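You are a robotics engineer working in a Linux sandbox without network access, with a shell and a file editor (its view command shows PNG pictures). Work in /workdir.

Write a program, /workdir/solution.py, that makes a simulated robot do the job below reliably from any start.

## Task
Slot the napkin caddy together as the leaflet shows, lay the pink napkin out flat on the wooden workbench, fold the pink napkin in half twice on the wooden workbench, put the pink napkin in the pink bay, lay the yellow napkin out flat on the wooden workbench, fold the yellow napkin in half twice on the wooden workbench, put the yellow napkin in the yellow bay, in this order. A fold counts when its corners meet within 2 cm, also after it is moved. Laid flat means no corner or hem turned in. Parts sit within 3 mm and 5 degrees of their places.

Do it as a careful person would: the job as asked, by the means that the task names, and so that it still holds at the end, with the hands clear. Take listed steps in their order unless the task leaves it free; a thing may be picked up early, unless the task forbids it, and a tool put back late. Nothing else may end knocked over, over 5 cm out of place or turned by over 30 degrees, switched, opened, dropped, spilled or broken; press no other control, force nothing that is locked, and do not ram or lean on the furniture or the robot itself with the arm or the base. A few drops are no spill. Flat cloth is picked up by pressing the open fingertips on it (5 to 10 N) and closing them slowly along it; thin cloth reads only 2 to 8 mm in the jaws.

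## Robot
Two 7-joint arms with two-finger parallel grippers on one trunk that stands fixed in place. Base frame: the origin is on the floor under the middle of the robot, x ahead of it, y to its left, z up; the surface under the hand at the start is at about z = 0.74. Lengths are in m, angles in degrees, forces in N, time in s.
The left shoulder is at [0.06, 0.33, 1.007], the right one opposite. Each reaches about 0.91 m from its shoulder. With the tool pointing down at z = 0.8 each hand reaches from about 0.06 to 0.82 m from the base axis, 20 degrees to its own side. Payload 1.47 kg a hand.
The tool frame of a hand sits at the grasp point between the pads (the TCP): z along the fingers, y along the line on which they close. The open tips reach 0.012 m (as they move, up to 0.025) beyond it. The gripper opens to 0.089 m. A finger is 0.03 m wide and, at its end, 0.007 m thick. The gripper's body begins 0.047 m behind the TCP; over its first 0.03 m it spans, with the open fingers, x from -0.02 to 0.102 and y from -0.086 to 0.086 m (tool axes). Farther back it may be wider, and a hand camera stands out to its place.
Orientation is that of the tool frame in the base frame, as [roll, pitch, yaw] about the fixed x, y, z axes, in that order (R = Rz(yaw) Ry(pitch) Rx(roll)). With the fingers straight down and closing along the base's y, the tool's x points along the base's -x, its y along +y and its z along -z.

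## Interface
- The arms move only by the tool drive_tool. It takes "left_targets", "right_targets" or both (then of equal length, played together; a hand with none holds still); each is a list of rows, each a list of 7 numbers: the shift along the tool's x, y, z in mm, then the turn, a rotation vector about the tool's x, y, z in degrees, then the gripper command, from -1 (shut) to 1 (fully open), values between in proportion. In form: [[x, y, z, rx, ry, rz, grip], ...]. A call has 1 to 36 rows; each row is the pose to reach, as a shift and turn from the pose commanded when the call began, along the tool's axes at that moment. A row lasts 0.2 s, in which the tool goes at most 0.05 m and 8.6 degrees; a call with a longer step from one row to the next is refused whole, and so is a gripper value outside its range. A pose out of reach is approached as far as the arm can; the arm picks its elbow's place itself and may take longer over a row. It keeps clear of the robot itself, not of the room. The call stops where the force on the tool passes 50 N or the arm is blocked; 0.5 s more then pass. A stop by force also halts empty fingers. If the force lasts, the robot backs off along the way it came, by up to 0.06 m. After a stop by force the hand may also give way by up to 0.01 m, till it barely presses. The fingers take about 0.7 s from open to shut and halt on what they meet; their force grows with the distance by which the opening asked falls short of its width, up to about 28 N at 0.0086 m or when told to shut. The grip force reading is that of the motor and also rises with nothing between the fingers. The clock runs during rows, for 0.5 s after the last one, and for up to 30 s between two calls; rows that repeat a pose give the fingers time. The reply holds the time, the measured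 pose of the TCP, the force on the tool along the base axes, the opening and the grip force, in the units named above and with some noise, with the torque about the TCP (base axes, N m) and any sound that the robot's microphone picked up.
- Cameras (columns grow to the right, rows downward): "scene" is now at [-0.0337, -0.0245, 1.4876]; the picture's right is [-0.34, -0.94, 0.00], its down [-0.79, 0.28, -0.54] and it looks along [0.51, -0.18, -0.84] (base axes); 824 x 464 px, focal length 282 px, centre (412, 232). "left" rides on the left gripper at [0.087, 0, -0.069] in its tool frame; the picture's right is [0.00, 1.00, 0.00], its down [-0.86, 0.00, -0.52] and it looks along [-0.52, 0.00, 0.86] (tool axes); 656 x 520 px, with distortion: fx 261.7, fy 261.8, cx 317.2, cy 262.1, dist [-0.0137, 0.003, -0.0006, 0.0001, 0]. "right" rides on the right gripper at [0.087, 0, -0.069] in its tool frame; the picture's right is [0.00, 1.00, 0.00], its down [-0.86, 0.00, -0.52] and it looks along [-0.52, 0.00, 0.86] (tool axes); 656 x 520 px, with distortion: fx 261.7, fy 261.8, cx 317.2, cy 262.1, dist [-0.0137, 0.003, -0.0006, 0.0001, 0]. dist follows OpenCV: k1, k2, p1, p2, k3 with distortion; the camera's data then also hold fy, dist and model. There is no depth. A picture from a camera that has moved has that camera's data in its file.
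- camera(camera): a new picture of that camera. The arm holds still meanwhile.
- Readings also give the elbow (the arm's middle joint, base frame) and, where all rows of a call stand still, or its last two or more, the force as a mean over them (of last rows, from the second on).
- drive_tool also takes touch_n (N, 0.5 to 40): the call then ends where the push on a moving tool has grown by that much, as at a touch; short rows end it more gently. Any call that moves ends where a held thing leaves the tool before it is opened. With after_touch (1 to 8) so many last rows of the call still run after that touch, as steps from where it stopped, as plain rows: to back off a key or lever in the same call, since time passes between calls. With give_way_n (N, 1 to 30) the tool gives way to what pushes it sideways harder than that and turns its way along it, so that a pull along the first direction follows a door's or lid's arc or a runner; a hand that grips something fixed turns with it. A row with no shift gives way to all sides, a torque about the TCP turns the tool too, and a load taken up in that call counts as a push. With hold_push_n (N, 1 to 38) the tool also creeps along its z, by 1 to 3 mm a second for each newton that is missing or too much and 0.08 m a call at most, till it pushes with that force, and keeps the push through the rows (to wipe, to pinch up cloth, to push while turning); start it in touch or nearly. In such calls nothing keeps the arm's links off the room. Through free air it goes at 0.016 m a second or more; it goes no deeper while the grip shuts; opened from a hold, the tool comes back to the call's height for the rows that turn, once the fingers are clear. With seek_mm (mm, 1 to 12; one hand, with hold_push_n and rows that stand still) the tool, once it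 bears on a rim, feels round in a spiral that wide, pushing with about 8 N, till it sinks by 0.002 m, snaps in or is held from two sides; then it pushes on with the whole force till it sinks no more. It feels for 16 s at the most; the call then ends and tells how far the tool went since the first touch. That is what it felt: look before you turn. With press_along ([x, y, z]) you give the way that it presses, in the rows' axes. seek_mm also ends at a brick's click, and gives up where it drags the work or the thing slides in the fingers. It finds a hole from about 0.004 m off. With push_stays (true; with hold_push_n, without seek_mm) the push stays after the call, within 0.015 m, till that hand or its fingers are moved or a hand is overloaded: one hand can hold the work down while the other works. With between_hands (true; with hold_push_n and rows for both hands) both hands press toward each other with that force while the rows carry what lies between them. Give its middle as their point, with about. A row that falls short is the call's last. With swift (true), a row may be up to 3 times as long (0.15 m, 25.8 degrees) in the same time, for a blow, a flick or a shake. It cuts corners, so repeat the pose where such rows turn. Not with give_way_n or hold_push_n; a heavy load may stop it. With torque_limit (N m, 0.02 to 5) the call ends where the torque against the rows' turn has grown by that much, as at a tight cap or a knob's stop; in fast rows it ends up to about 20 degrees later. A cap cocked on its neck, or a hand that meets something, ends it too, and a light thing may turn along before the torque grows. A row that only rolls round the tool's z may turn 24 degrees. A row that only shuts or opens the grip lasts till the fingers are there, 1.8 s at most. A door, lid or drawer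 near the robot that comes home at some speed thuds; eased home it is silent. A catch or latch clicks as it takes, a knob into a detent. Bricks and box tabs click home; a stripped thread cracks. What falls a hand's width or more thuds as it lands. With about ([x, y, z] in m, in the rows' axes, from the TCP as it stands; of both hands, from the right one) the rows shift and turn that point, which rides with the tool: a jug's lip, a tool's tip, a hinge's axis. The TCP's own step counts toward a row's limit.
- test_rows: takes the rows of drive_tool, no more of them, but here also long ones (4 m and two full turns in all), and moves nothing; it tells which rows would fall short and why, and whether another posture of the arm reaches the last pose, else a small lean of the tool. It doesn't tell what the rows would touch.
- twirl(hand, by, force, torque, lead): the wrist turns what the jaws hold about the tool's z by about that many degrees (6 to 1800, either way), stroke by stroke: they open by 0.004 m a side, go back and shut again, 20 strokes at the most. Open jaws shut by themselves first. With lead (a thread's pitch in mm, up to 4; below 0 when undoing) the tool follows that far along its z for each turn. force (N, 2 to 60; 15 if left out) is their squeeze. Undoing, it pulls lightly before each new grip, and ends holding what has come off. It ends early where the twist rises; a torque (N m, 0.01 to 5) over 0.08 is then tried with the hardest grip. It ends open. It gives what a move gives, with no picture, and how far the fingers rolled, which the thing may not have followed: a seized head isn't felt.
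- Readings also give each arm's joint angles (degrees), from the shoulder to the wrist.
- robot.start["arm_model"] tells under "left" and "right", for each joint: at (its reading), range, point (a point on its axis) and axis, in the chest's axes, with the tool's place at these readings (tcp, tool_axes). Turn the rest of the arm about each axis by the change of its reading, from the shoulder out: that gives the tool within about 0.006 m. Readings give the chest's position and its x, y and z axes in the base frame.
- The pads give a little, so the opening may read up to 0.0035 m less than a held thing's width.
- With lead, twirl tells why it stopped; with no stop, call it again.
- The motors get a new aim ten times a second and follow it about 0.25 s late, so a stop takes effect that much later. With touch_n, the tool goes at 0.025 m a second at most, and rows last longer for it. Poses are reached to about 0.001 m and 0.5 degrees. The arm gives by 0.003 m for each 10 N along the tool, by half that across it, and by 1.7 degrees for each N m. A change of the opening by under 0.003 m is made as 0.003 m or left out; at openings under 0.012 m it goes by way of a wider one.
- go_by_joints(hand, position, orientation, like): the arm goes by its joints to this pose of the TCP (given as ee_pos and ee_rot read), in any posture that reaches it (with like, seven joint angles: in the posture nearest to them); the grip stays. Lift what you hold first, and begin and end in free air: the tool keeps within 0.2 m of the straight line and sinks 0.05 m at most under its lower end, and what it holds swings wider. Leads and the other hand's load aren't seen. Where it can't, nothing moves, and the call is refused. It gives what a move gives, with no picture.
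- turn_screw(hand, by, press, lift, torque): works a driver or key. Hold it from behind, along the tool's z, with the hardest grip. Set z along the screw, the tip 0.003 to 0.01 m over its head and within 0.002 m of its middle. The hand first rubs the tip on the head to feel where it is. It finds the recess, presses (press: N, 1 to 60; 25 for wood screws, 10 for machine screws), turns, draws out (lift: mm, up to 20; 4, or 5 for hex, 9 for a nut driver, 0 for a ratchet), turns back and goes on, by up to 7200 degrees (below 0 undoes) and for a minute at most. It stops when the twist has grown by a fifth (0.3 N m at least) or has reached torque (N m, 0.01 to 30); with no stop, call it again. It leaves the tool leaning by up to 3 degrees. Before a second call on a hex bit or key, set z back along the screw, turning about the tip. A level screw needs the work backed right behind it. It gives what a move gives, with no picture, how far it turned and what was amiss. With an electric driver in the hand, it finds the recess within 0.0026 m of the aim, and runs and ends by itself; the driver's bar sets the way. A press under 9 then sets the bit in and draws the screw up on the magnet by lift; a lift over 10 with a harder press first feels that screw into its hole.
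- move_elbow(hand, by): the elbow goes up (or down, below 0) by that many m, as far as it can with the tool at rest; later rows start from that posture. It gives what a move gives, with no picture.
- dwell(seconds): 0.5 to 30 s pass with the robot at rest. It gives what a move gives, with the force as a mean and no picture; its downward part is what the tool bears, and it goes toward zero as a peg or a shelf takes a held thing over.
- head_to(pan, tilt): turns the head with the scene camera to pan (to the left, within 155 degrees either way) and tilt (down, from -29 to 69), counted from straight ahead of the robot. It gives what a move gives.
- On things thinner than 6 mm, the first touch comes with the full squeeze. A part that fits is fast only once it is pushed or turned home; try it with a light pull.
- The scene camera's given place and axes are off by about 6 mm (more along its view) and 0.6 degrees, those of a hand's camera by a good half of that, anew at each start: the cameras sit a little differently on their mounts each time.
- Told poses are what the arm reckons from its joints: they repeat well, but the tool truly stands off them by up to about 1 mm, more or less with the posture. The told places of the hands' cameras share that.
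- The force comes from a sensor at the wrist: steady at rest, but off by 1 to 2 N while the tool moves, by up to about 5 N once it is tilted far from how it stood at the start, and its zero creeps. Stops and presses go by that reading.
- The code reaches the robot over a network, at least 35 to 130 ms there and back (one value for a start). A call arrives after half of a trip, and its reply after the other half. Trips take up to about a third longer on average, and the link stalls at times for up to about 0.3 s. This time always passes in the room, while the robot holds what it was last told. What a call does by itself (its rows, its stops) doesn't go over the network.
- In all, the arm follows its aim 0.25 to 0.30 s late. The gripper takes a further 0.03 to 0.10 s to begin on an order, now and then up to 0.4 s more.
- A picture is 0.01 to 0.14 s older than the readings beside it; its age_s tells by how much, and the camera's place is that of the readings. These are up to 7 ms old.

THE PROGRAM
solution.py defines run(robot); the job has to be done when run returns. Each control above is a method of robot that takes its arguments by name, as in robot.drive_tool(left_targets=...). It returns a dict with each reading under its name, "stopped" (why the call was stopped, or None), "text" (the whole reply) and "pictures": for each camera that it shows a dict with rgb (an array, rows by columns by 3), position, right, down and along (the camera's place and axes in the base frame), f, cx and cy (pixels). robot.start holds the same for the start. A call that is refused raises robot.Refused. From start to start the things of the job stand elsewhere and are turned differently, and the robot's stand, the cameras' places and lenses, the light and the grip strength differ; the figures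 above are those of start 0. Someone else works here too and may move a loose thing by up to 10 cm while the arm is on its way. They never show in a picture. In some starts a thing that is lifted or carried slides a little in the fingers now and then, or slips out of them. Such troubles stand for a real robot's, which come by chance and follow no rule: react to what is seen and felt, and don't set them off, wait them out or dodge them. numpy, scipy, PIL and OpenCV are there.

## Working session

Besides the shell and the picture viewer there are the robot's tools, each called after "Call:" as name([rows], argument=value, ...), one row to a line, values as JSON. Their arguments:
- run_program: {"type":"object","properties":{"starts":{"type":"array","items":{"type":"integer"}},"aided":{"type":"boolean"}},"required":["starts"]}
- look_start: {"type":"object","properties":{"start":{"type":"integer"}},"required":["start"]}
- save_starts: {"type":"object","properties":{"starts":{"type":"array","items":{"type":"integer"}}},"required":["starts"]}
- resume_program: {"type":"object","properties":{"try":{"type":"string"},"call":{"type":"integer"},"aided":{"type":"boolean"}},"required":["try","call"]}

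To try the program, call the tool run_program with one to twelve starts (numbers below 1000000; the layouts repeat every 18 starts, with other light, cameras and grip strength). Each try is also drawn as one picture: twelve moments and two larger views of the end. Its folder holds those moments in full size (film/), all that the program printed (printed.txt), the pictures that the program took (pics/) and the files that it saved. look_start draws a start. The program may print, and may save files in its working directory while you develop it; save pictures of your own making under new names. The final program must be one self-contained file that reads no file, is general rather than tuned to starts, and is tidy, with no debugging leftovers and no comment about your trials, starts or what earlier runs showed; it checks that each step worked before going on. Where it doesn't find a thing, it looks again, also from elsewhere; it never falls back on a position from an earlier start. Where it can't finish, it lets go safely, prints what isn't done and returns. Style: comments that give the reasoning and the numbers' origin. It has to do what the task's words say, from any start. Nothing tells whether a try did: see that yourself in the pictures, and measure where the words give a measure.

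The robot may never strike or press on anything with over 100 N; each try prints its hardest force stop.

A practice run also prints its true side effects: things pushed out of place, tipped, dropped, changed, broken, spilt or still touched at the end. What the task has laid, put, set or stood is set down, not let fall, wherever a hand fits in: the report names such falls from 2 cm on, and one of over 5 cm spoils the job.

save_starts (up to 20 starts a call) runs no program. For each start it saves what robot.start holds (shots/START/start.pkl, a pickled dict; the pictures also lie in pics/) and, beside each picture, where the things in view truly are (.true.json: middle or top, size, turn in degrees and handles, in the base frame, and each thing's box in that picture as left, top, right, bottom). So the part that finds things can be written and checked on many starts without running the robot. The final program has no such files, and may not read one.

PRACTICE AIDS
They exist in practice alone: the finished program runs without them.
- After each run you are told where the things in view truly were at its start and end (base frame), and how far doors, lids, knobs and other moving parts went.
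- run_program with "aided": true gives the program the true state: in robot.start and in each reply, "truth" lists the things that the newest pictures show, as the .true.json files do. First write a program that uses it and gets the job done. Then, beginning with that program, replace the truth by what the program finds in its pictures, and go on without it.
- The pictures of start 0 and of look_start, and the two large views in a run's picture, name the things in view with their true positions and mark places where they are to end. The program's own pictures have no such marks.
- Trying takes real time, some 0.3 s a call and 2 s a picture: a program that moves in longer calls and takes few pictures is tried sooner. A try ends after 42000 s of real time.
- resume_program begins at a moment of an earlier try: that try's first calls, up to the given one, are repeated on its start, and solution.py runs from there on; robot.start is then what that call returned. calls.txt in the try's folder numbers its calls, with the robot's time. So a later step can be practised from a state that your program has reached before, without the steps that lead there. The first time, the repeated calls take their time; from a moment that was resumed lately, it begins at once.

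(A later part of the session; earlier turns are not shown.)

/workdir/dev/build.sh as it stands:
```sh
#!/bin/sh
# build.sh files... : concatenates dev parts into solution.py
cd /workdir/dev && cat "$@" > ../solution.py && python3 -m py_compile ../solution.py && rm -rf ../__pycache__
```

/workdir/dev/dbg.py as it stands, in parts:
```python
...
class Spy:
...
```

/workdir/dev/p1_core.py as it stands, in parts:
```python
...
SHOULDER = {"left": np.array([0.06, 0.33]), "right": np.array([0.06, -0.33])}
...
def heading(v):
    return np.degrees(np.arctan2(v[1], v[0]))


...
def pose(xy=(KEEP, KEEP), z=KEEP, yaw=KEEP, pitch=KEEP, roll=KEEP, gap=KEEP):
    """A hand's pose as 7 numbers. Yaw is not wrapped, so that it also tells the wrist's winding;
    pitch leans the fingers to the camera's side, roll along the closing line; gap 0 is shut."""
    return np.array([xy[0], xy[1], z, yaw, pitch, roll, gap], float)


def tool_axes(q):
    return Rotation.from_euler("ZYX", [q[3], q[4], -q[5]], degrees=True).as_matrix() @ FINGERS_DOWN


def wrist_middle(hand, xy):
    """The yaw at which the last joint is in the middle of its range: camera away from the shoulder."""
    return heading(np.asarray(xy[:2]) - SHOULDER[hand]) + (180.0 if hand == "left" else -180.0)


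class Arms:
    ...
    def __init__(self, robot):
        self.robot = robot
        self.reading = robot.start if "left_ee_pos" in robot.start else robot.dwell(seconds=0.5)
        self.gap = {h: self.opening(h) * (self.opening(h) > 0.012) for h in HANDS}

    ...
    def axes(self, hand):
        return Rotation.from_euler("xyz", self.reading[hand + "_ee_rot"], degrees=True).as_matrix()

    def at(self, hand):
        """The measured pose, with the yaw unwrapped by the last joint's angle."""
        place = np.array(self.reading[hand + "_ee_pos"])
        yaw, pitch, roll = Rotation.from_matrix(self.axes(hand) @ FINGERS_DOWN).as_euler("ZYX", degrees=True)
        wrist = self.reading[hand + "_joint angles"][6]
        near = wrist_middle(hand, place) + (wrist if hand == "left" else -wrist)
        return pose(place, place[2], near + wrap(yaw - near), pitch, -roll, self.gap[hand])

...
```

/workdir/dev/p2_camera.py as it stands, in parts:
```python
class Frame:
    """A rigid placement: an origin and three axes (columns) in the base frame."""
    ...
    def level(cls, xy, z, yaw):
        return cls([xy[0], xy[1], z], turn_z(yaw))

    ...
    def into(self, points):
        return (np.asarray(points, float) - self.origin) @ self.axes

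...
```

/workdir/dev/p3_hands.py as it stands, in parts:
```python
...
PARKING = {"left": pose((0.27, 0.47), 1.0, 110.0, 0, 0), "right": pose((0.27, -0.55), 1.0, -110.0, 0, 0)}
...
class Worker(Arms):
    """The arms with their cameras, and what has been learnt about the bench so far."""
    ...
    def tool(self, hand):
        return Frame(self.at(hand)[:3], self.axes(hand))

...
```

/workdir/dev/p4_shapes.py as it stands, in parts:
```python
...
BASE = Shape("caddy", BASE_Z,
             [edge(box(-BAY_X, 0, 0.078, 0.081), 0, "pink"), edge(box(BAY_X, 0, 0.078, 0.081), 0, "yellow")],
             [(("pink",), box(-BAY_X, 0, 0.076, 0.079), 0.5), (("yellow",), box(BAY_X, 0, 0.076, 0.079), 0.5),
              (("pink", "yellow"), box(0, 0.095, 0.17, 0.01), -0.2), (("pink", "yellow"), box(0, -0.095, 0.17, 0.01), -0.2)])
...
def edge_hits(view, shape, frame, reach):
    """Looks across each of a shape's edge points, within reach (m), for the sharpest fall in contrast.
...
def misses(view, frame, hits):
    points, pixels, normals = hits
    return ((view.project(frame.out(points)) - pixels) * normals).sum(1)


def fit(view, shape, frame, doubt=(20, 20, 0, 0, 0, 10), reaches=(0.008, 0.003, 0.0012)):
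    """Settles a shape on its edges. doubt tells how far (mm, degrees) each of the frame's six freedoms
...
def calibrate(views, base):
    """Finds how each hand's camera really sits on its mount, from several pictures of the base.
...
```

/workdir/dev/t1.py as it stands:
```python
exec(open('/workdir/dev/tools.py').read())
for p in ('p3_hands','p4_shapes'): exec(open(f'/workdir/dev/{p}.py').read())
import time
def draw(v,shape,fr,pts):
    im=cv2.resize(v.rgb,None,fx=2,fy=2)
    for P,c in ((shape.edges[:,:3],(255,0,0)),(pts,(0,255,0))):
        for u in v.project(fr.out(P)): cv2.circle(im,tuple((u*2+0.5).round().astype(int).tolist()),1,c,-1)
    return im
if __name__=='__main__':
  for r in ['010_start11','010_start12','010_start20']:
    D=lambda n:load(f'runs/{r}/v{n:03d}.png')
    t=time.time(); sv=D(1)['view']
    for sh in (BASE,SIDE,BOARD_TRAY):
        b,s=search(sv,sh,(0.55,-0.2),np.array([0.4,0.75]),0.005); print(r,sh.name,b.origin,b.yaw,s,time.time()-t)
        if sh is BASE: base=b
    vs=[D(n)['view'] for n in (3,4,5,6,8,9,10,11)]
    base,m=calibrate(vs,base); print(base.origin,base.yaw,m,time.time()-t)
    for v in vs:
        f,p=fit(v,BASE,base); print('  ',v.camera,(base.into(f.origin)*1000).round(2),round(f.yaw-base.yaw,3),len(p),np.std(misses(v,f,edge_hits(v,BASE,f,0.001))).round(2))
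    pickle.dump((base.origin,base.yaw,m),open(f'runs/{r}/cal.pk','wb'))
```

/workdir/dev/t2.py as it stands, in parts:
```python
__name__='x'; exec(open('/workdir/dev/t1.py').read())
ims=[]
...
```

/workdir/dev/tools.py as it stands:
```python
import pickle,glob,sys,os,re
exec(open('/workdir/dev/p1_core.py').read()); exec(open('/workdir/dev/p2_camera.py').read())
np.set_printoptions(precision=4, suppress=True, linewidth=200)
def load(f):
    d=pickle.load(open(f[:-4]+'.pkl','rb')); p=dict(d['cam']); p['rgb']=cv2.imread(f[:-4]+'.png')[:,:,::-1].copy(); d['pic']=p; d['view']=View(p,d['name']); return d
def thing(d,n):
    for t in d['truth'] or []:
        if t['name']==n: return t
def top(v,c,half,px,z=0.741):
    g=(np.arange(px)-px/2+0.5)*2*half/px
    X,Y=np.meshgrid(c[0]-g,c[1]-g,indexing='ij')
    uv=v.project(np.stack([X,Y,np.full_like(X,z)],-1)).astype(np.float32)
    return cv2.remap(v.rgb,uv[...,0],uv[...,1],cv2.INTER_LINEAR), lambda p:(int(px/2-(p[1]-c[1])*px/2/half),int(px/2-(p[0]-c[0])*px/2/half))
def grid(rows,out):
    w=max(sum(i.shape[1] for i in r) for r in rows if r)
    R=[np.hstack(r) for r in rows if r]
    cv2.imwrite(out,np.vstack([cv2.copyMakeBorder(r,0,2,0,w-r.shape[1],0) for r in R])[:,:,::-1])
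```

```bash
cd /workdir && sed -n '/GRIP/,$p' runs/011_start21/log.txt | grep -v swift | grep -v " pic " | cut -c9-170 | head -90; echo; sed -n '/GRIP/,$p' runs/011_start32/log.txt | grep -v swift | grep -v " pic " | cut -c9-170 | head -24
```

```text
 51.5 c38] GRIP side right 180 0
 56.6 c42]     r[0.5518, -0.3458, 0.8899][179.9, 0.1, 1.1] F[0.2, 0.1, -0.1] o0.0300 j7=-22 
 61.5 c43]    {'touch_n': 8} r[0.5522, -0.3461, 0.7826][180.0, -0.3, 1.1] F[0.2, 0.0, -0.1] o0.0300 j7=-31 
 62.5 c44]     r[0.5523, -0.3459, 0.783][180.0, -0.3, 1.1] F[0.2, 0.0, -0.1] o0.0300 j7=-31 
 63.9 c45]     r[0.5527, -0.3462, 0.7831][179.9, 0.1, 1.2] F[-0.22, -0.34, -0.06] o0.0119 j7=-31 
 64.8 c46]     r[0.5524, -0.3458, 0.8031][179.9, 0.2, 1.2] F[0.0, 0.2, -1.1] o0.0119 j7=-30 
 65.7 c47]     r[0.5521, -0.3458, 0.8398][179.9, 0.2, 1.2] F[0.1, -0.3, -1.0] o0.0119 j7=-26 
 67.7 c48]     r[0.522, -0.1925, 0.8311][-179.7, 0.0, -1.0] F[0.1, 0.1, -1.2] o0.0119 j7=-7 
 68.7 c50] base [2.   1.47 0.  ] 0.045429611559431926
 68.7 c50] held [-0.28  2.52 -0.42] [ 0.    0.35 -0.72] 124 17
 69.9 c51]     r[0.5222, -0.2268, 0.831][179.8, -0.1, -0.4] F[0.0, -0.1, -1.1] o0.0119 j7=-10 
 70.9 c52]     r[0.5229, -0.2285, 0.8126][179.9, -0.6, 0.1] F[0.3, 0.0, -1.2] o0.0119 j7=-13 
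 71.9 c53]     r[0.5218, -0.2275, 0.8123][179.8, -0.1, -0.5] F[0.1, 0.2, -0.8] o0.0119 j7=-12 
 72.9 c54]     r[0.523, -0.2275, 0.8131][179.8, -0.1, 0.1] F[0.1, 0.3, -0.8] o0.0119 j7=-12 
 73.9 c55]     r[0.5215, -0.2277, 0.8127][179.8, -0.1, 0.0] F[0.0, 0.2, -0.9] o0.0119 j7=-12 
 74.9 c56]     r[0.5227, -0.2288, 0.8121][179.9, -0.6, -0.5] F[-0.1, 0.1, -0.8] o0.0119 j7=-12 
 74.9 c56] above [ 0.3801 -1.0327 26.5714 -0.3607  0.3503  0.0034  0.    ]
 77.4 c57]    {'touch_n': 10} r[0.523, -0.2277, 0.7849][-179.7, -0.3, -0.1] F[-0.1, 0.2, -0.2] o0.0119 j7=-16 stopped in row 8 (right hand): the force on the tool
 77.4 c57] down [ 0.6801  0.0673 -0.6286  0.0393  0.0503  0.4034  0.    ]
 79.2 c58]    {'hold_push_n': 20, 'press_along': [np.float64(-0.0052359638314195805), np.float64(0.005235892058123137), np.float64(0.9999725846827562)]} r[0.5237,
 79.2 c58] pushed [ 1.3801  0.0673 -2.6286 -0.0607  0.1503  0.4034  0.    ]
 81.3 c59]     r[0.5236, -0.2277, 0.7829][-179.7, -0.4, -0.2] F[-0.27, 0.21, -0.07] o0.0297 j7=-16 
 82.2 c60]     r[0.5223, -0.2274, 0.8067][-179.7, -0.4, -0.2] F[-0.2, 0.2, -0.1] o0.0297 j7=-14 
 83.3 c62]     r[0.5223, -0.2275, 0.8067][-179.7, -0.4, -0.2] F[-0.22, 0.2, -0.18] o0.0000 j7=-14 
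 84.5 c63]    {'touch_n': 8} r[0.5224, -0.2274, 0.804][-179.7, -0.4, -0.2] F[0.4, 0.1, -0.1] o0.0000 j7=-14 stopped in row 3 (right hand): the force on the tool c
 84.5 c63] top [ 0.0801  0.3673 18.4714 -0.0607  0.1503  0.4034  0.    ]
 85.7 c64]     r[0.522, -0.2265, 0.9][-179.7, -0.4, 0.0] F[0.0, 0.6, -0.2] o0.0000 j7=-4 
 88.4 c67] side [ 0.5515 -0.2961  0.746 ] -179.32557712241868 263
 88.4 c67] GRIP side right 0 0
 93.6 c71]     r[0.5507, -0.2955, 0.8901][-179.8, -0.1, 0.9] F[-0.3, 0.2, 0.1] o0.0300 j7=-15 
 98.5 c72]    {'touch_n': 8} r[0.5496, -0.2947, 0.7822][179.8, -0.1, 0.8] F[0.1, 0.0, -0.3] o0.0300 j7=-24 
 99.5 c73]     r[0.5508, -0.2943, 0.7838][179.8, -0.1, 0.8] F[0.0, 0.0, -0.2] o0.0300 j7=-24 
100.8 c74]     r[0.5508, -0.2944, 0.7837][179.7, -0.1, 0.9] F[0.11, -0.28, -0.25] o0.0119 j7=-24 
101.8 c75]     r[0.5506, -0.295, 0.8038][179.8, -0.1, 0.9] F[0.2, 0.0, -1.1] o0.0119 j7=-22 
102.7 c76]     r[0.5504, -0.2942, 0.8394][179.8, -0.1, 0.9] F[-0.1, 0.3, -0.9] o0.0119 j7=-19 
105.0 c77]     r[0.5258, -0.0855, 0.8314][-180.0, 0.1, -0.8] F[-0.1, 0.1, -1.2] o0.0119 j7=5 
106.1 c79] base [-1.89 -1.09  0.  ] 0.04564762699465441
106.1 c79] held [-0.11 -2.66 -0.06] [ 0.   -0.41 -0.71] 112 13
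107.3 c80]     r[0.523, -0.055, 0.8314][179.5, -0.5, -0.2] F[-0.2, 0.0, -1.1] o0.0119 j7=8 
108.3 c81]     r[0.523, -0.0549, 0.8123][179.5, -0.5, -0.3] F[0.1, 0.0, -1.1] o0.0119 j7=7 
109.3 c82]     r[0.5231, -0.0539, 0.8132][-180.0, -0.4, -0.3] F[-0.1, 0.3, -0.8] o0.0119 j7=7 
110.3 c83]     r[0.5231, -0.0543, 0.813][179.5, -0.5, 0.3] F[-0.1, 0.2, -1.0] o0.0119 j7=7 
111.3 c84]     r[0.523, -0.0546, 0.8128][-180.0, -0.4, -0.2] F[-0.1, 0.3, -1.1] o0.0119 j7=7 
112.3 c85]     r[0.523, -0.0546, 0.8126][179.5, -0.5, -0.2] F[0.1, 0.4, -0.9] o0.0119 j7=7 
112.3 c85] above [ 0.0588 -0.0981 26.8389 -0.0838 -0.005  -0.1962  0.    ]
114.5 c86]    {'touch_n': 10} r[0.5231, -0.0548, 0.7855][179.8, -0.7, -0.2] F[-1.8, -0.4, 6.2] o0.0119 j7=5 
114.5 c86] down [ 0.1588 -0.2981 -0.2611 -0.0838  0.195   0.1038  0.    ]
116.3 c87]    {'hold_push_n': 20, 'press_along': [np.float64(-0.012217000835247169), np.float64(-0.003490390906723276), np.float64(0.9999192777729159)]} r[0.5244,
116.3 c87] pushed [ 1.4588 -0.0981 -3.4611 -0.0838  0.595   0.2038  0.    ]
118.1 c88]     r[0.5243, -0.0548, 0.7823][179.9, -1.1, -0.2] F[-0.14, 0.27, 0.08] o0.0297 j7=5 
118.9 c89]     r[0.5231, -0.0548, 0.8065][179.8, -0.7, -0.2] F[0.1, -0.4, 0.1] o0.0297 j7=7 
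120.2 c91]     r[0.5234, -0.055, 0.8068][179.8, -0.6, -0.2] F[0.05, 0.02, -0.01] o0.0000 j7=7 
121.4 c92]    {'touch_n': 8} r[0.5233, -0.0545, 0.8041][179.8, -0.6, -0.2] F[0.2, 0.2, 0.0] o0.0000 j7=7 stopped in row 3 (right hand): the force on the tool chan
121.4 c92] top [ 0.3588  0.0019 18.3389 -0.0838  0.095   0.1038  0.    ]
122.6 c93]     r[0.5229, -0.0547, 0.9003][179.8, -0.7, -0.2] F[0.0, -0.1, -0.3] o0.0000 j7=12 
123.4 c94]     r[0.5221, -0.0542, 0.9293][179.8, -0.6, -0.1] F[-0.1, 0.1, -0.5] o0.0000 j7=14 
132.7 c100] tray [0.676 0.109 0.746] -1.0 0.9150308
135.1 c102] end board [0.6128 0.111  0.746 ] 88.75823720961517 54 54
135.1 c102] GRIP end board left 0 0
137.0 c104] end board [0.6137 0.1115 0.746 ] 88.7547853705907 44 33
137.9 c105]     l[0.6139, 0.1118, 0.89][179.9, -0.1, -91.2] F[0.2, 0.0, 0.0] o0.0300 j7=-42 
141.7 c106]    {'touch_n': 8} l[0.6133, 0.1116, 0.8107][-179.7, 0.0, -91.2] F[0.2, -0.1, -0.2] o0.0300 j7=-39 
142.7 c107]     l[0.6143, 0.111, 0.811][179.8, -0.1, -91.2] F[-0.2, -0.3, -0.4] o0.0300 j7=-40 
143.7 c108]     l[0.6136, 0.1111, 0.8116][180.0, 0.2, -91.3] F[0.1, -0.1, -0.2] o0.0300 j7=-39 
145.1 c109]     l[0.6137, 0.1111, 0.8113][180.0, 0.1, -91.3] F[-0.05, 0.0, -0.15] o0.0081 j7=-39 
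146.1 c110]     l[0.6132, 0.112, 0.8316][180.0, 0.1, -91.3] F[0.2, 0.1, -0.5] o0.0081 j7=-40 
147.3 c111]     l[0.6138, 0.112, 0.9297][179.9, 0.2, -91.3] F[-0.1, 0.7, -0.9] o0.0081 j7=-43 
150.3 c112]     l[0.3917, -0.077, 0.8576][-180.0, 0.2, -91.4] F[-0.1, -0.3, -0.5] o0.0081 j7=-10 
151.4 c114] base [-0.23 -4.85  0.  ] -0.33870672102829125
151.4 c114] held [0.08 0.14 0.  ] [ 0.   -0.   -1.27] 42 10
152.7 c115]     l[0.3639, -0.1249, 0.8576][180.0, 0.1, -90.5] F[-0.1, 0.1, -0.3] o0.0081 j7=5  left hand out of reach, approached as far as the arm can: row 3 (ro
153.5 c116]     l[0.3642, -0.1247, 0.8571][179.9, 0.2, -90.0] F[-0.1, 0.1, -0.6] o0.0081 j7=6  left hand out of reach, approached as far as the arm can: row 1 (ro
154.3 c117]     l[0.3643, -0.1257, 0.8572][-180.0, -0.4, -90.0] F[-0.3, 0.1, -0.2] o0.0081 j7=6  left hand out of reach, approached as far as the arm can: row 1 (
155.1 c118]     l[0.3654, -0.1255, 0.8568][-180.0, -0.3, -90.0] F[0.0, -0.2, -0.3] o0.0081 j7=6  left hand out of reach, approached as far as the arm can: row 1 (
155.9 c119]     l[0.3652, -0.1256, 0.8555][-179.5, -0.2, -89.5] F[0.0, -0.1, -0.6] o0.0081 j7=6  left hand out of reach, approached as far as the arm can: row 1 (
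156.7 c120]     l[0.3653, -0.1265, 0.8552][-179.5, -0.2, -89.5] F[0.0, 0.0, -0.8] o0.0081 j7=6  left hand out of reach, approached as far as the arm can: row 1 (r
156.7 c120] above [10.8756 13.9815 41.9     0.6257  0.3     0.5     0.    ]
157.7 c121]    {'touch_n': 10} l[0.3669, -0.1261, 0.8522][-179.9, -0.3, -89.0] F[0.0, -0.3, -0.4] o0.0081 j7=7  left hand out of reach, approached as far as the a
157.7 c121] down [12.4756 14.3815 38.9     1.1257  0.4     0.1     0.    ]
158.6 c123]     l[0.3668, -0.1268, 0.8586][-179.9, -0.4, -89.0] F[-0.2, -0.3, -0.7] o0.0081 j7=6 
160.2 c124]     l[0.3913, -0.0815, 0.8582][-179.8, 0.0, -90.2] F[0.06, 0.4, -0.52] o0.0081 j7=2 
161.3 c126] base [ 0.1  -0.08  0.  ] -0.06720314362897839
161.3 c126] held [-0.02  0.25 -0.  ] [ 0.   -0.    0.12] 44 10
162.6 c127]     l[0.3649, -0.1239, 0.8578][-179.9, 0.1, -90.3] F[-0.2, -0.1, -0.6] o0.0081 j7=5  left hand out of reach, approached as far as the arm can: row 3 (
163.4 c128]     l[0.3652, -0.1248, 0.8576][-179.9, 0.1, -90.3] F[0.0, 0.2, -0.5] o0.0081 j7=5  left hand out of reach, approached as far as the arm can: row 1 (ro
164.2 c129]     l[0.3651, -0.1248, 0.8576][-179.9, 0.1, -90.3] F[-0.2, 0.0, -0.7] o0.0081 j7=5  left hand out of reach, approached as far as the arm can: row 1 (r
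165.0 c130]     l[0.3653, -0.1255, 0.8564][-179.9, 0.1, -89.8] F[0.1, 0.1, -0.4] o0.0081 j7=6  left hand out of reach, approached as far as the arm can: row 1 (ro
165.8 c131]     l[0.3651, -0.1255, 0.8564][-179.9, 0.1, -89.8] F[-0.2, 0.2, -0.3] o0.0081 j7=6  left hand out of reach, approached as far as the arm can: row 1 (r
166.6 c132]     l[0.365, -0.1254, 0.8564][-179.8, -0.4, -89.8] F[-0.2, -0.2, -0.4] o0.0081 j7=6  left hand out of reach, approached as far as the arm can: row 1 (
166.6 c132] above [10.2296 14.9546 43.1     0.511   0.5     0.2     0.    ]

 52.6 c40] GRIP side right 0 0
 57.7 c44]     r[0.5171, -0.3953, 0.8902][-180.0, 0.0, 0.6] F[0.0, -0.3, -0.3] o0.0297 j7=-13 
 62.5 c45]    {'touch_n': 8} r[0.5163, -0.3957, 0.7825][180.0, 0.1, 1.0] F[-0.2, -0.1, 0.1] o0.0297 j7=-26 
 63.5 c46]     r[0.5163, -0.3957, 0.7828][180.0, 0.1, 1.0] F[-0.1, -0.2, 0.1] o0.0297 j7=-26 
 64.7 c47]     r[0.5164, -0.3957, 0.7827][180.0, 0.0, 1.0] F[-0.06, 0.03, 0.21] o0.0120 j7=-26 
 65.7 c48]     r[0.5158, -0.3961, 0.8031][-179.9, 0.0, 1.0] F[0.0, -0.1, -1.0] o0.0120 j7=-25 
 66.5 c49]     r[0.5157, -0.3955, 0.8397][180.0, 0.1, 1.0] F[0.0, -0.3, -0.9] o0.0120 j7=-20 
 68.9 c50]     r[0.5239, -0.1897, 0.83][-180.0, -0.4, -0.1] F[0.0, -0.2, -0.9] o0.0120 j7=6 
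 69.9 c52] base [-0.39  0.49  0.  ] -0.03537186357226585
 69.9 c52] held [ 0.93  0.82 -0.86] [ 0.   -0.1  -0.01] 117 7
 71.0 c53]     r[0.5235, -0.152, 0.8305][-179.9, 0.2, -0.1] F[0.2, -0.3, -0.9] o0.0120 j7=9 
 72.0 c54]     r[0.523, -0.1529, 0.8117][-179.9, -0.3, -0.1] F[0.0, -0.2, -0.8] o0.0120 j7=8 
 73.0 c55]     r[0.5242, -0.1534, 0.8135][179.6, 0.2, -0.1] F[0.0, -0.3, -0.8] o0.0120 j7=8 
 74.0 c56]     r[0.5227, -0.1522, 0.8123][-179.9, -0.3, -0.1] F[0.0, 0.0, -0.7] o0.0120 j7=8 
 75.0 c57]     r[0.5239, -0.1533, 0.8126][-179.9, -0.3, -0.1] F[0.0, -0.3, -0.9] o0.0120 j7=8 
 76.0 c58]     r[0.5231, -0.1524, 0.8123][-179.8, 0.2, 0.4] F[0.0, -0.3, -0.8] o0.0120 j7=7 
 76.0 c58] above [-0.248   0.4336 26.7366  0.4321 -0.2987  0.2002  0.    ]
 77.4 c59]    {'touch_n': 10} r[0.5233, -0.1525, 0.8068][-179.9, 0.1, 0.3] F[-0.2, -0.8, -0.2] o0.0120 j7=7 stopped in row 4 (right hand): the force on the tool c
 77.4 c59] down [-0.048   0.3336 21.2366  0.3321 -0.1987  0.1002  0.    ]
 78.4 c61]     r[0.5232, -0.1532, 0.8305][-179.9, 0.2, 0.1] F[-0.2, -0.4, -1.1] o0.0120 j7=9 
 79.8 c62]     r[0.5229, -0.1865, 0.8304][-179.9, -0.4, 0.0] F[-0.03, -0.49, -0.89] o0.0120 j7=6 
 80.9 c64] base [0.15 0.06 0.  ] -0.046590880716727484
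 80.9 c64] held [-0.07  0.14 -0.19] [ 0.    0.11 -0.05] 118 7
 82.0 c65]     r[0.5234, -0.1528, 0.8308][179.6, 0.2, -0.1] F[-0.1, -0.2, -0.8] o0.0120 j7=10 
```

```bash
cd /workdir && grep -m2 "out of reach" runs/011_start21/log.txt | cut -c100-600; python3 - <<'E'
__name__='x'; exec(open('/workdir/dev/t1.py').read())
for r in ('011_start21','011_start32'):
    ds=[load(f'runs/{r}/v{n:03d}.png') for n in range(2,11)]; vs=[d['view'] for d in ds[1:]]
    b=Frame.level((0.523,-0.14 if '21' in r else -0.24),0.748,0)
    base,m=calibrate(vs,b); print(base.origin,base.yaw,m)
    for v,d in zip(vs,ds[1:]):
        f,p=fit(v,BASE,base); print('  ',v.camera,(base.into(f.origin)*1000).round(2),round(f.yaw-base.yaw,3),len(p),np.std(misses(v,f,edge_hits(v,BASE,f,0.001))).round(2),d['cam']['age_s'],d['state'][v.camera+'_joint angles'])
d=load('runs/011_start21/v022.png'); print(d['state']['left_joint angles'],d['state']['left_ee_pos'],d['state']['left_elbow'])
import pickle
st=pickle.load(open('shots/0/start.pkl','rb')); print(st['arm_model']['left'])
E
```

```text
=5  left hand out of reach, approached as far as the arm can: row 3 (row 3: joint 1 at its end (1 is at the shoulder); short by 0.018 m and 0.0 degrees)
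=6  left hand out of reach, approached as far as the arm can: row 1 (row 1: joint 1 at its end (1 is at the shoulder); short by 0.02 m and 0.0 degrees)
[ 0.5214 -0.1395  0.748 ] -1.10521351500726 {'left': array([ 1.9766, -0.8884,  1.9285, -0.0831, -0.4393,  0.9106]), 'right': array([-1.4773,  3.4513,  1.4655,  0.1717, -0.1121,  0.5036])}
   left [-0.12  0.36 -0.  ] 0.026 316 0.15 0.101 [41.6, 18.4, -4.3, 94.9, 13.5, 58.9, -58.4]
   left [-0.26  0.26 -0.  ] 0.011 282 0.2 0.081 [34.0, 47.9, 5.1, 55.1, 7.2, 84.3, -123.6]
   left [-0.02  0.04  0.  ] -0.012 314 0.25 0.093 [43.1, 26.6, -5.0, 103.3, 18.2, 43.5, -63.6]
   left [ 0.59  0.39 -0.  ] 0.001 253 0.17 0.079 [73.4, 21.3, -23.5, 103.5, -0.5, 47.1, 42.2]
   right [ 0.06 -0.08 -0.  ] -0.001 316 0.2 0.098 [19.4, 7.4, -8.5, 129.4, 20.6, 42.4, -94.3]
   right [-0.28 -0.25 -0.  ] 0.046 316 0.13 0.089 [18.7, -3.4, -8.6, 117.6, 13.6, 64.0, -85.8]
   right [-0.02 -0.15  0.  ] -0.022 258 0.19 0.079 [13.0, -14.1, 15.8, 140.7, -3.1, 41.1, 31.0]
   right [ 0.06 -0.44  0.  ] 0.049 315 0.24 0.093 [14.8, 18.5, 23.0, 99.4, -18.4, 72.6, 134.4]
[ 0.5227 -0.2412  0.748 ] -0.11335793042883728 {'left': array([ 3.2266,  2.0273,  1.2986,  0.0294, -0.4684,  0.0346]), 'right': array([-4.1305, -0.3762,  3.4732,  0.3221, -0.2865, -0.1237])}
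   left [-0.07 -0.11 -0.  ] -0.018 315 0.18 0.016 [32.5, 39.0, 18.7, 65.7, -2.8, 67.4, -42.5]
   left [ 0.35 -0.28  0.  ] -0.033 285 0.18 0.03 [26.4, 50.9, 30.1, 55.4, -11.1, 83.2, -110.7]
   left [ 0.09 -0.1   0.  ] -0.006 315 0.19 0.025 [31.9, 44.1, 17.9, 77.5, -3.9, 51.0, -43.8]
   left [-0.61 -0.78  0.  ] -0.086 258 0.24 0.016 [59.6, 39.9, -3.5, 71.9, -8.4, 59.8, 50.4]
   right [ 0.06  0.09 -0.  ] 0.007 316 0.26 0.041 [105.9, -31.5, -104.7, 126.1, -23.4, 47.5, -75.0]
   right [ 0.08  0.24 -0.  ] 0.025 316 0.14 0.037 [90.4, -25.7, -83.0, 114.1, -13.8, 67.9, -77.2]
   right [-0.16  0.38  0.  ] 0.017 266 0.16 0.042 [47.7, -21.1, -33.1, 144.0, -21.5, 43.2, 29.5]
   right [-0.07  0.7   0.  ] 0.125 267 0.32 0.023 [42.8, 11.0, -20.4, 109.6, -9.1, 65.5, 116.6]
[133.9, -51.9, -101.0, 96.1, -41.9, 69.3, -52.0] [0.6172, 0.1786, 0.9232] [0.2609, 0.465, 1.1802]
{'at': [23.07, 4.55, 13.26, 109.72, -1.14, 65.86, -143.24], 'range': [[-175.0, 175.0], [-116.0, 118.0], [-175.0, 175.0], [-3.0, 181.0], [-175.0, 175.0], [-95.0, 178.0], [-175.0, 175.0]], 'point': [[0.06, 0.33, 0.0], [0.06, 0.33, 0.0], [0.0814, 0.3209, 0.2921], [0.1235, 0.2898, 0.288], [0.4002, 0.0851, 0.2186], [0.4002, 0.0851, 0.2186], [0.4611, 0.0396, 0.1216]], 'axis': [[0.0, 0.0, -1.0], [0.3919, 0.92, 0.0], [-0.073, 0.0311, -0.9968], [0.5918, 0.8059, -0.0182], [-0.731, 0.5461, 0.4092], [0.5985, 0.8011, 0.0], [0.0002, -0.0001, 1.0]], 'slides': [False, False, False, False, False, False, False], 'tcp': [0.4611, 0.0396, -0.0282], 'tool_axes': [[-1.0, -0.0001, 0.0002], [-0.0001, 1.0, 0.0001], [-0.0002, 0.0001, -1.0]]}
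```

```bash
cd /workdir && cat > dev/exp5.py <<'E'
def run(robot):
    robot=Spy(robot); w=Worker(robot); h='right'
    def byj(h,q):
        az=heading(q[:2]-SHOULDER[h]); s=1 if h=='right' else -1
        t=time.time()
        w.reading=robot.go_by_joints(hand=h,position=list(q[:3]),orientation=list(Rotation.from_matrix(tool_axes(q)).as_euler('xyz',degrees=True)),like=[s*az,20,0,100,0,70,-s*(q[3]-wrist_middle(h,q))])
        print(h,q,w.reading['time_s'],round(time.time()-t,1),w.reading[h+'_joint angles'],w.at(h)-q)
    byj('left',PARKING['left']); byj('right',PARKING['right']); print(w.reading['text'][:300])
    byj('left',pose((0.62,0.1),0.95,90,20,0,0)); byj('left',PARKING['left'])
    byj('right',pose((0.65,0),0.95,-90,0,0,0)); byj('right',pose((0.3,-0.3),0.95,-270,0,0,0)); byj('right',pose((0.5,-0.25),0.95,-180,0,0,0))
    def raw(rows):
        a=w.tool(h); w.reading=robot.drive_tool(right_targets=[list(r)+[1] for r in rows]); b=w.tool(h)
        return np.r_[a.into(b.origin)*1000,Rotation.from_matrix(a.axes.T@b.axes).as_rotvec(degrees=True)].round(1).tolist()
    raw([[0]*6])
    for d in (0.2,0.4,0.6,0.8,-1.3):
        r=np.array([d,-d,d,d/2,-d/2,d/2]); print('direct',d,raw([r,r]))
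    for d in (0.2,0.4,0.6,-0.3):
        r=np.array([d,-d,d,d/2,-d/2,d/2]); print('detour',d,raw([r+[3,3,3,1.5,1.5,1.5],r,r]))
    for d in (0.2,0.4,0.6,-0.3):
        r=np.array([d,-d,10*np.sign(d),d/2,-d/2,d/2]); print('with z',d,raw([r/2,r,r]))
    for d in (0.2,0.4,-0.3,-0.3):
        r=np.array([d,-d,d,d/2,-d/2,d/2]); e=np.array([3,3,3,1.5,1.5,1.5]); a=raw([e,e]); b=raw([r-e,r-e]); print('two calls',d,a,(np.array(a)+b).round(1).tolist())
E
dev/build.sh p1_core.py p2_camera.py p3_hands.py dbg.py exp5.py
```

```text
(no output)
```

Call:
run_program(starts=[21], aided=true)

```text
start 21: the program ran to its end; ended at 43 s after 29 calls; force stops 0; side effects: none; picture: runs/012_start21/film.png
truly, at the start (base frame, m): caddy side middle [0.553, -0.348, 0.762], turned -88.0 degrees; caddy side middle [0.551, -0.298, 0.762], turned 92.0 degrees; caddy end board middle [0.615, 0.111, 0.776], turned -90.0 degrees; caddy end board middle [0.675, 0.111, 0.776], turned -90.0 degrees; caddy divider middle [0.735, 0.111, 0.796], turned -90.0 degrees; pink napkin middle [0.47, 0.436, 0.76], its own corners [[0.451, 0.489, 0.741], [0.429, 0.393, 0.74], [0.532, 0.409, 0.741], [0.48, 0.537, 0.741]], 24% lying open; wooden workbench top [0.698, -0.21, 0.74], turned -90.0 degrees; pink bay top [0.439, -0.14, 0.748], turned -90.0 degrees; yellow napkin middle [0.668, 0.355, 0.759], its own corners [[0.716, 0.447, 0.756], [0.672, 0.395, 0.741], [0.582, 0.295, 0.741], [0.718, 0.369, 0.773]], 21% lying open; yellow bay top [0.606, -0.14, 0.748], turned -90.0 degrees; napkin caddy middle [0.523, -0.14, 0.756], turned -90.0 degrees
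truly, at the end (base frame, m): caddy side middle [0.553, -0.348, 0.762], turned -88.0 degrees; caddy side middle [0.551, -0.298, 0.762], turned 92.0 degrees; caddy end board middle [0.615, 0.111, 0.776], turned -90.0 degrees; caddy end board middle [0.675, 0.111, 0.776], turned -90.0 degrees; caddy divider middle [0.735, 0.111, 0.796], turned -90.0 degrees; pink napkin middle [0.47, 0.436, 0.76], its own corners [[0.451, 0.489, 0.741], [0.429, 0.393, 0.74], [0.532, 0.409, 0.741], [0.48, 0.537, 0.741]], 24% lying open; wooden workbench top [0.698, -0.21, 0.74], turned -90.0 degrees; pink bay top [0.439, -0.14, 0.748], turned -90.0 degrees; yellow napkin middle [0.668, 0.355, 0.759], its own corners [[0.716, 0.447, 0.756], [0.672, 0.395, 0.741], [0.582, 0.295, 0.741], [0.718, 0.369, 0.773]], 21% lying open; yellow bay top [0.606, -0.14, 0.748], turned -90.0 degrees; narrow tray middle [0.552, -0.323, 0.747], turned -88.0 degrees; napkin caddy middle [0.523, -0.14, 0.756], turned -90.0 degrees; board tray middle [0.675, 0.111, 0.751], turned -90.0 degrees
left [  0.27   0.47   1.   110.     0.     0.      nan] 2.6 5.3 [-32.9, -46.1, -0.7, 149.1, -0.5, 77.1, -103.2] [-0.0005  0.     -0.0004  0.      0.     -0.1        nan]
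right [   0.27   -0.55    1.   -110.      0.      0.       nan] 5.0 7.0 [-43.9, -34.5, -2.0, 142.5, -1.2, 71.8, -115.1] [-0.0002  0.     -0.0004 -0.1    -0.1    -0.2        nan]
time_s: 5.0
left_ee_pos: [0.2699, 0.4698, 1.0]
left_ee_rot: [179.9, 0.1, -70.1]
left_contact_force: [-0.4, -0.1, 0.4]
left_ft_torque: [0.01, -0.06, 0.01]
left_opening: 0.0888
left_grasp_force: 0.0
left_joint angles: [-32.7, -46.1, -0.7, 149.0, -0.6, 77.1, -103.2]
left_elbow: [-0.0871, 0.2359, 1.2481
left [ 0.62  0.1   0.95 90.   20.    0.    0.  ] 7.9 5.7 [7.5, 22.7, 10.2, 93.3, 17.4, 59.5, -81.5] [-0.0003  0.0006  0.0008 -0.1    -0.2     0.1     0.0888]
left [  0.27   0.47   1.   110.     0.     0.      nan] 10.8 4.2 [-32.5, -46.1, -0.8, 149.0, -0.7, 77.1, -102.9] [ 0.      0.      0.0001  0.      0.     -0.         nan]
right [  0.65   0.     0.95 -90.     0.     0.     0.  ] 13.5 3.6 [28.6, 47.2, 1.5, 50.8, -1.3, 82.1, -59.9] [-0.0001  0.0006 -0.0006 -0.2    -0.3    -0.      0.0888]
right [   0.3    -0.3     0.95 -270.      0.      0.      0.  ] 17.4 5.5 [5.9, -48.0, 1.0, 158.2, 0.9, 69.8, 96.2] [-0.0005 -0.0001 -0.0006  0.     -0.1     0.      0.0888]
right [   0.5    -0.25    0.95 -180.      0.      0.      0.  ] 19.9 3.2 [11.5, -3.0, -1.3, 123.3, 0.1, 59.8, 10.1] [ 0.0004 -0.0005 -0.0001  0.1    -0.1     0.1     0.0888]
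direct 0.2 [-0.2, -1.4, 0.0, 0.0, 0.0, 0.0]
direct 0.4 [-0.1, 0.4, 0.8, 0.0, 0.0, 0.0]
direct 0.6 [1.4, -0.3, 0.3, 0.4, -0.6, 0.5]
direct 0.8 [0.6, -0.9, 0.8, 0.5, -0.1, 0.5]
direct -1.3 [-1.6, 0.6, -1.1, -0.6, 0.6, -0.7]
detour 0.2 [0.4, 0.3, 0.1, -0.1, -0.1, 0.0]
detour 0.4 [0.2, -0.3, 1.0, 0.5, -0.2, 0.6]
detour 0.6 [1.2, -0.7, -0.2, 0.4, -0.3, 0.0]
detour -0.3 [-1.0, 0.3, -0.2, -0.3, -0.1, 0.1]
with z 0.2 [-0.2, -0.6, 10.5, 0.0, 0.0, 0.0]
with z 0.4 [1.1, 0.0, 9.9, 0.0, 0.0, 0.0]
with z 0.6 [0.6, -0.6, 9.9, 0.3, -0.6, 0.5]
with z -0.3 [-0.4, -0.3, -10.1, 0.0, 0.0, 0.0]
two calls 0.2 [3.0, 4.2, 3.1, 1.4, 1.4, 1.4] [0.2, 0.6, 0.2, 0.1, 0.1, -0.3]
two calls 0.4 [3.1, 2.4, 3.4, 1.6, 1.5, 1.6] [0.1, -1.0, 0.5, 0.2, -0.1, 0.5]
two calls -0.3 [3.4, 3.6, 3.1, 1.6, 1.5, 1.5] [0.4, 1.1, -0.1, 0.0, 0.0, -0.1]
two calls -0.3 [2.9, 2.9, 2.9, 1.4, 1.6, 1.4] [-1.0, -0.2, -0.9, -0.2, 0.1, -0.1]
```

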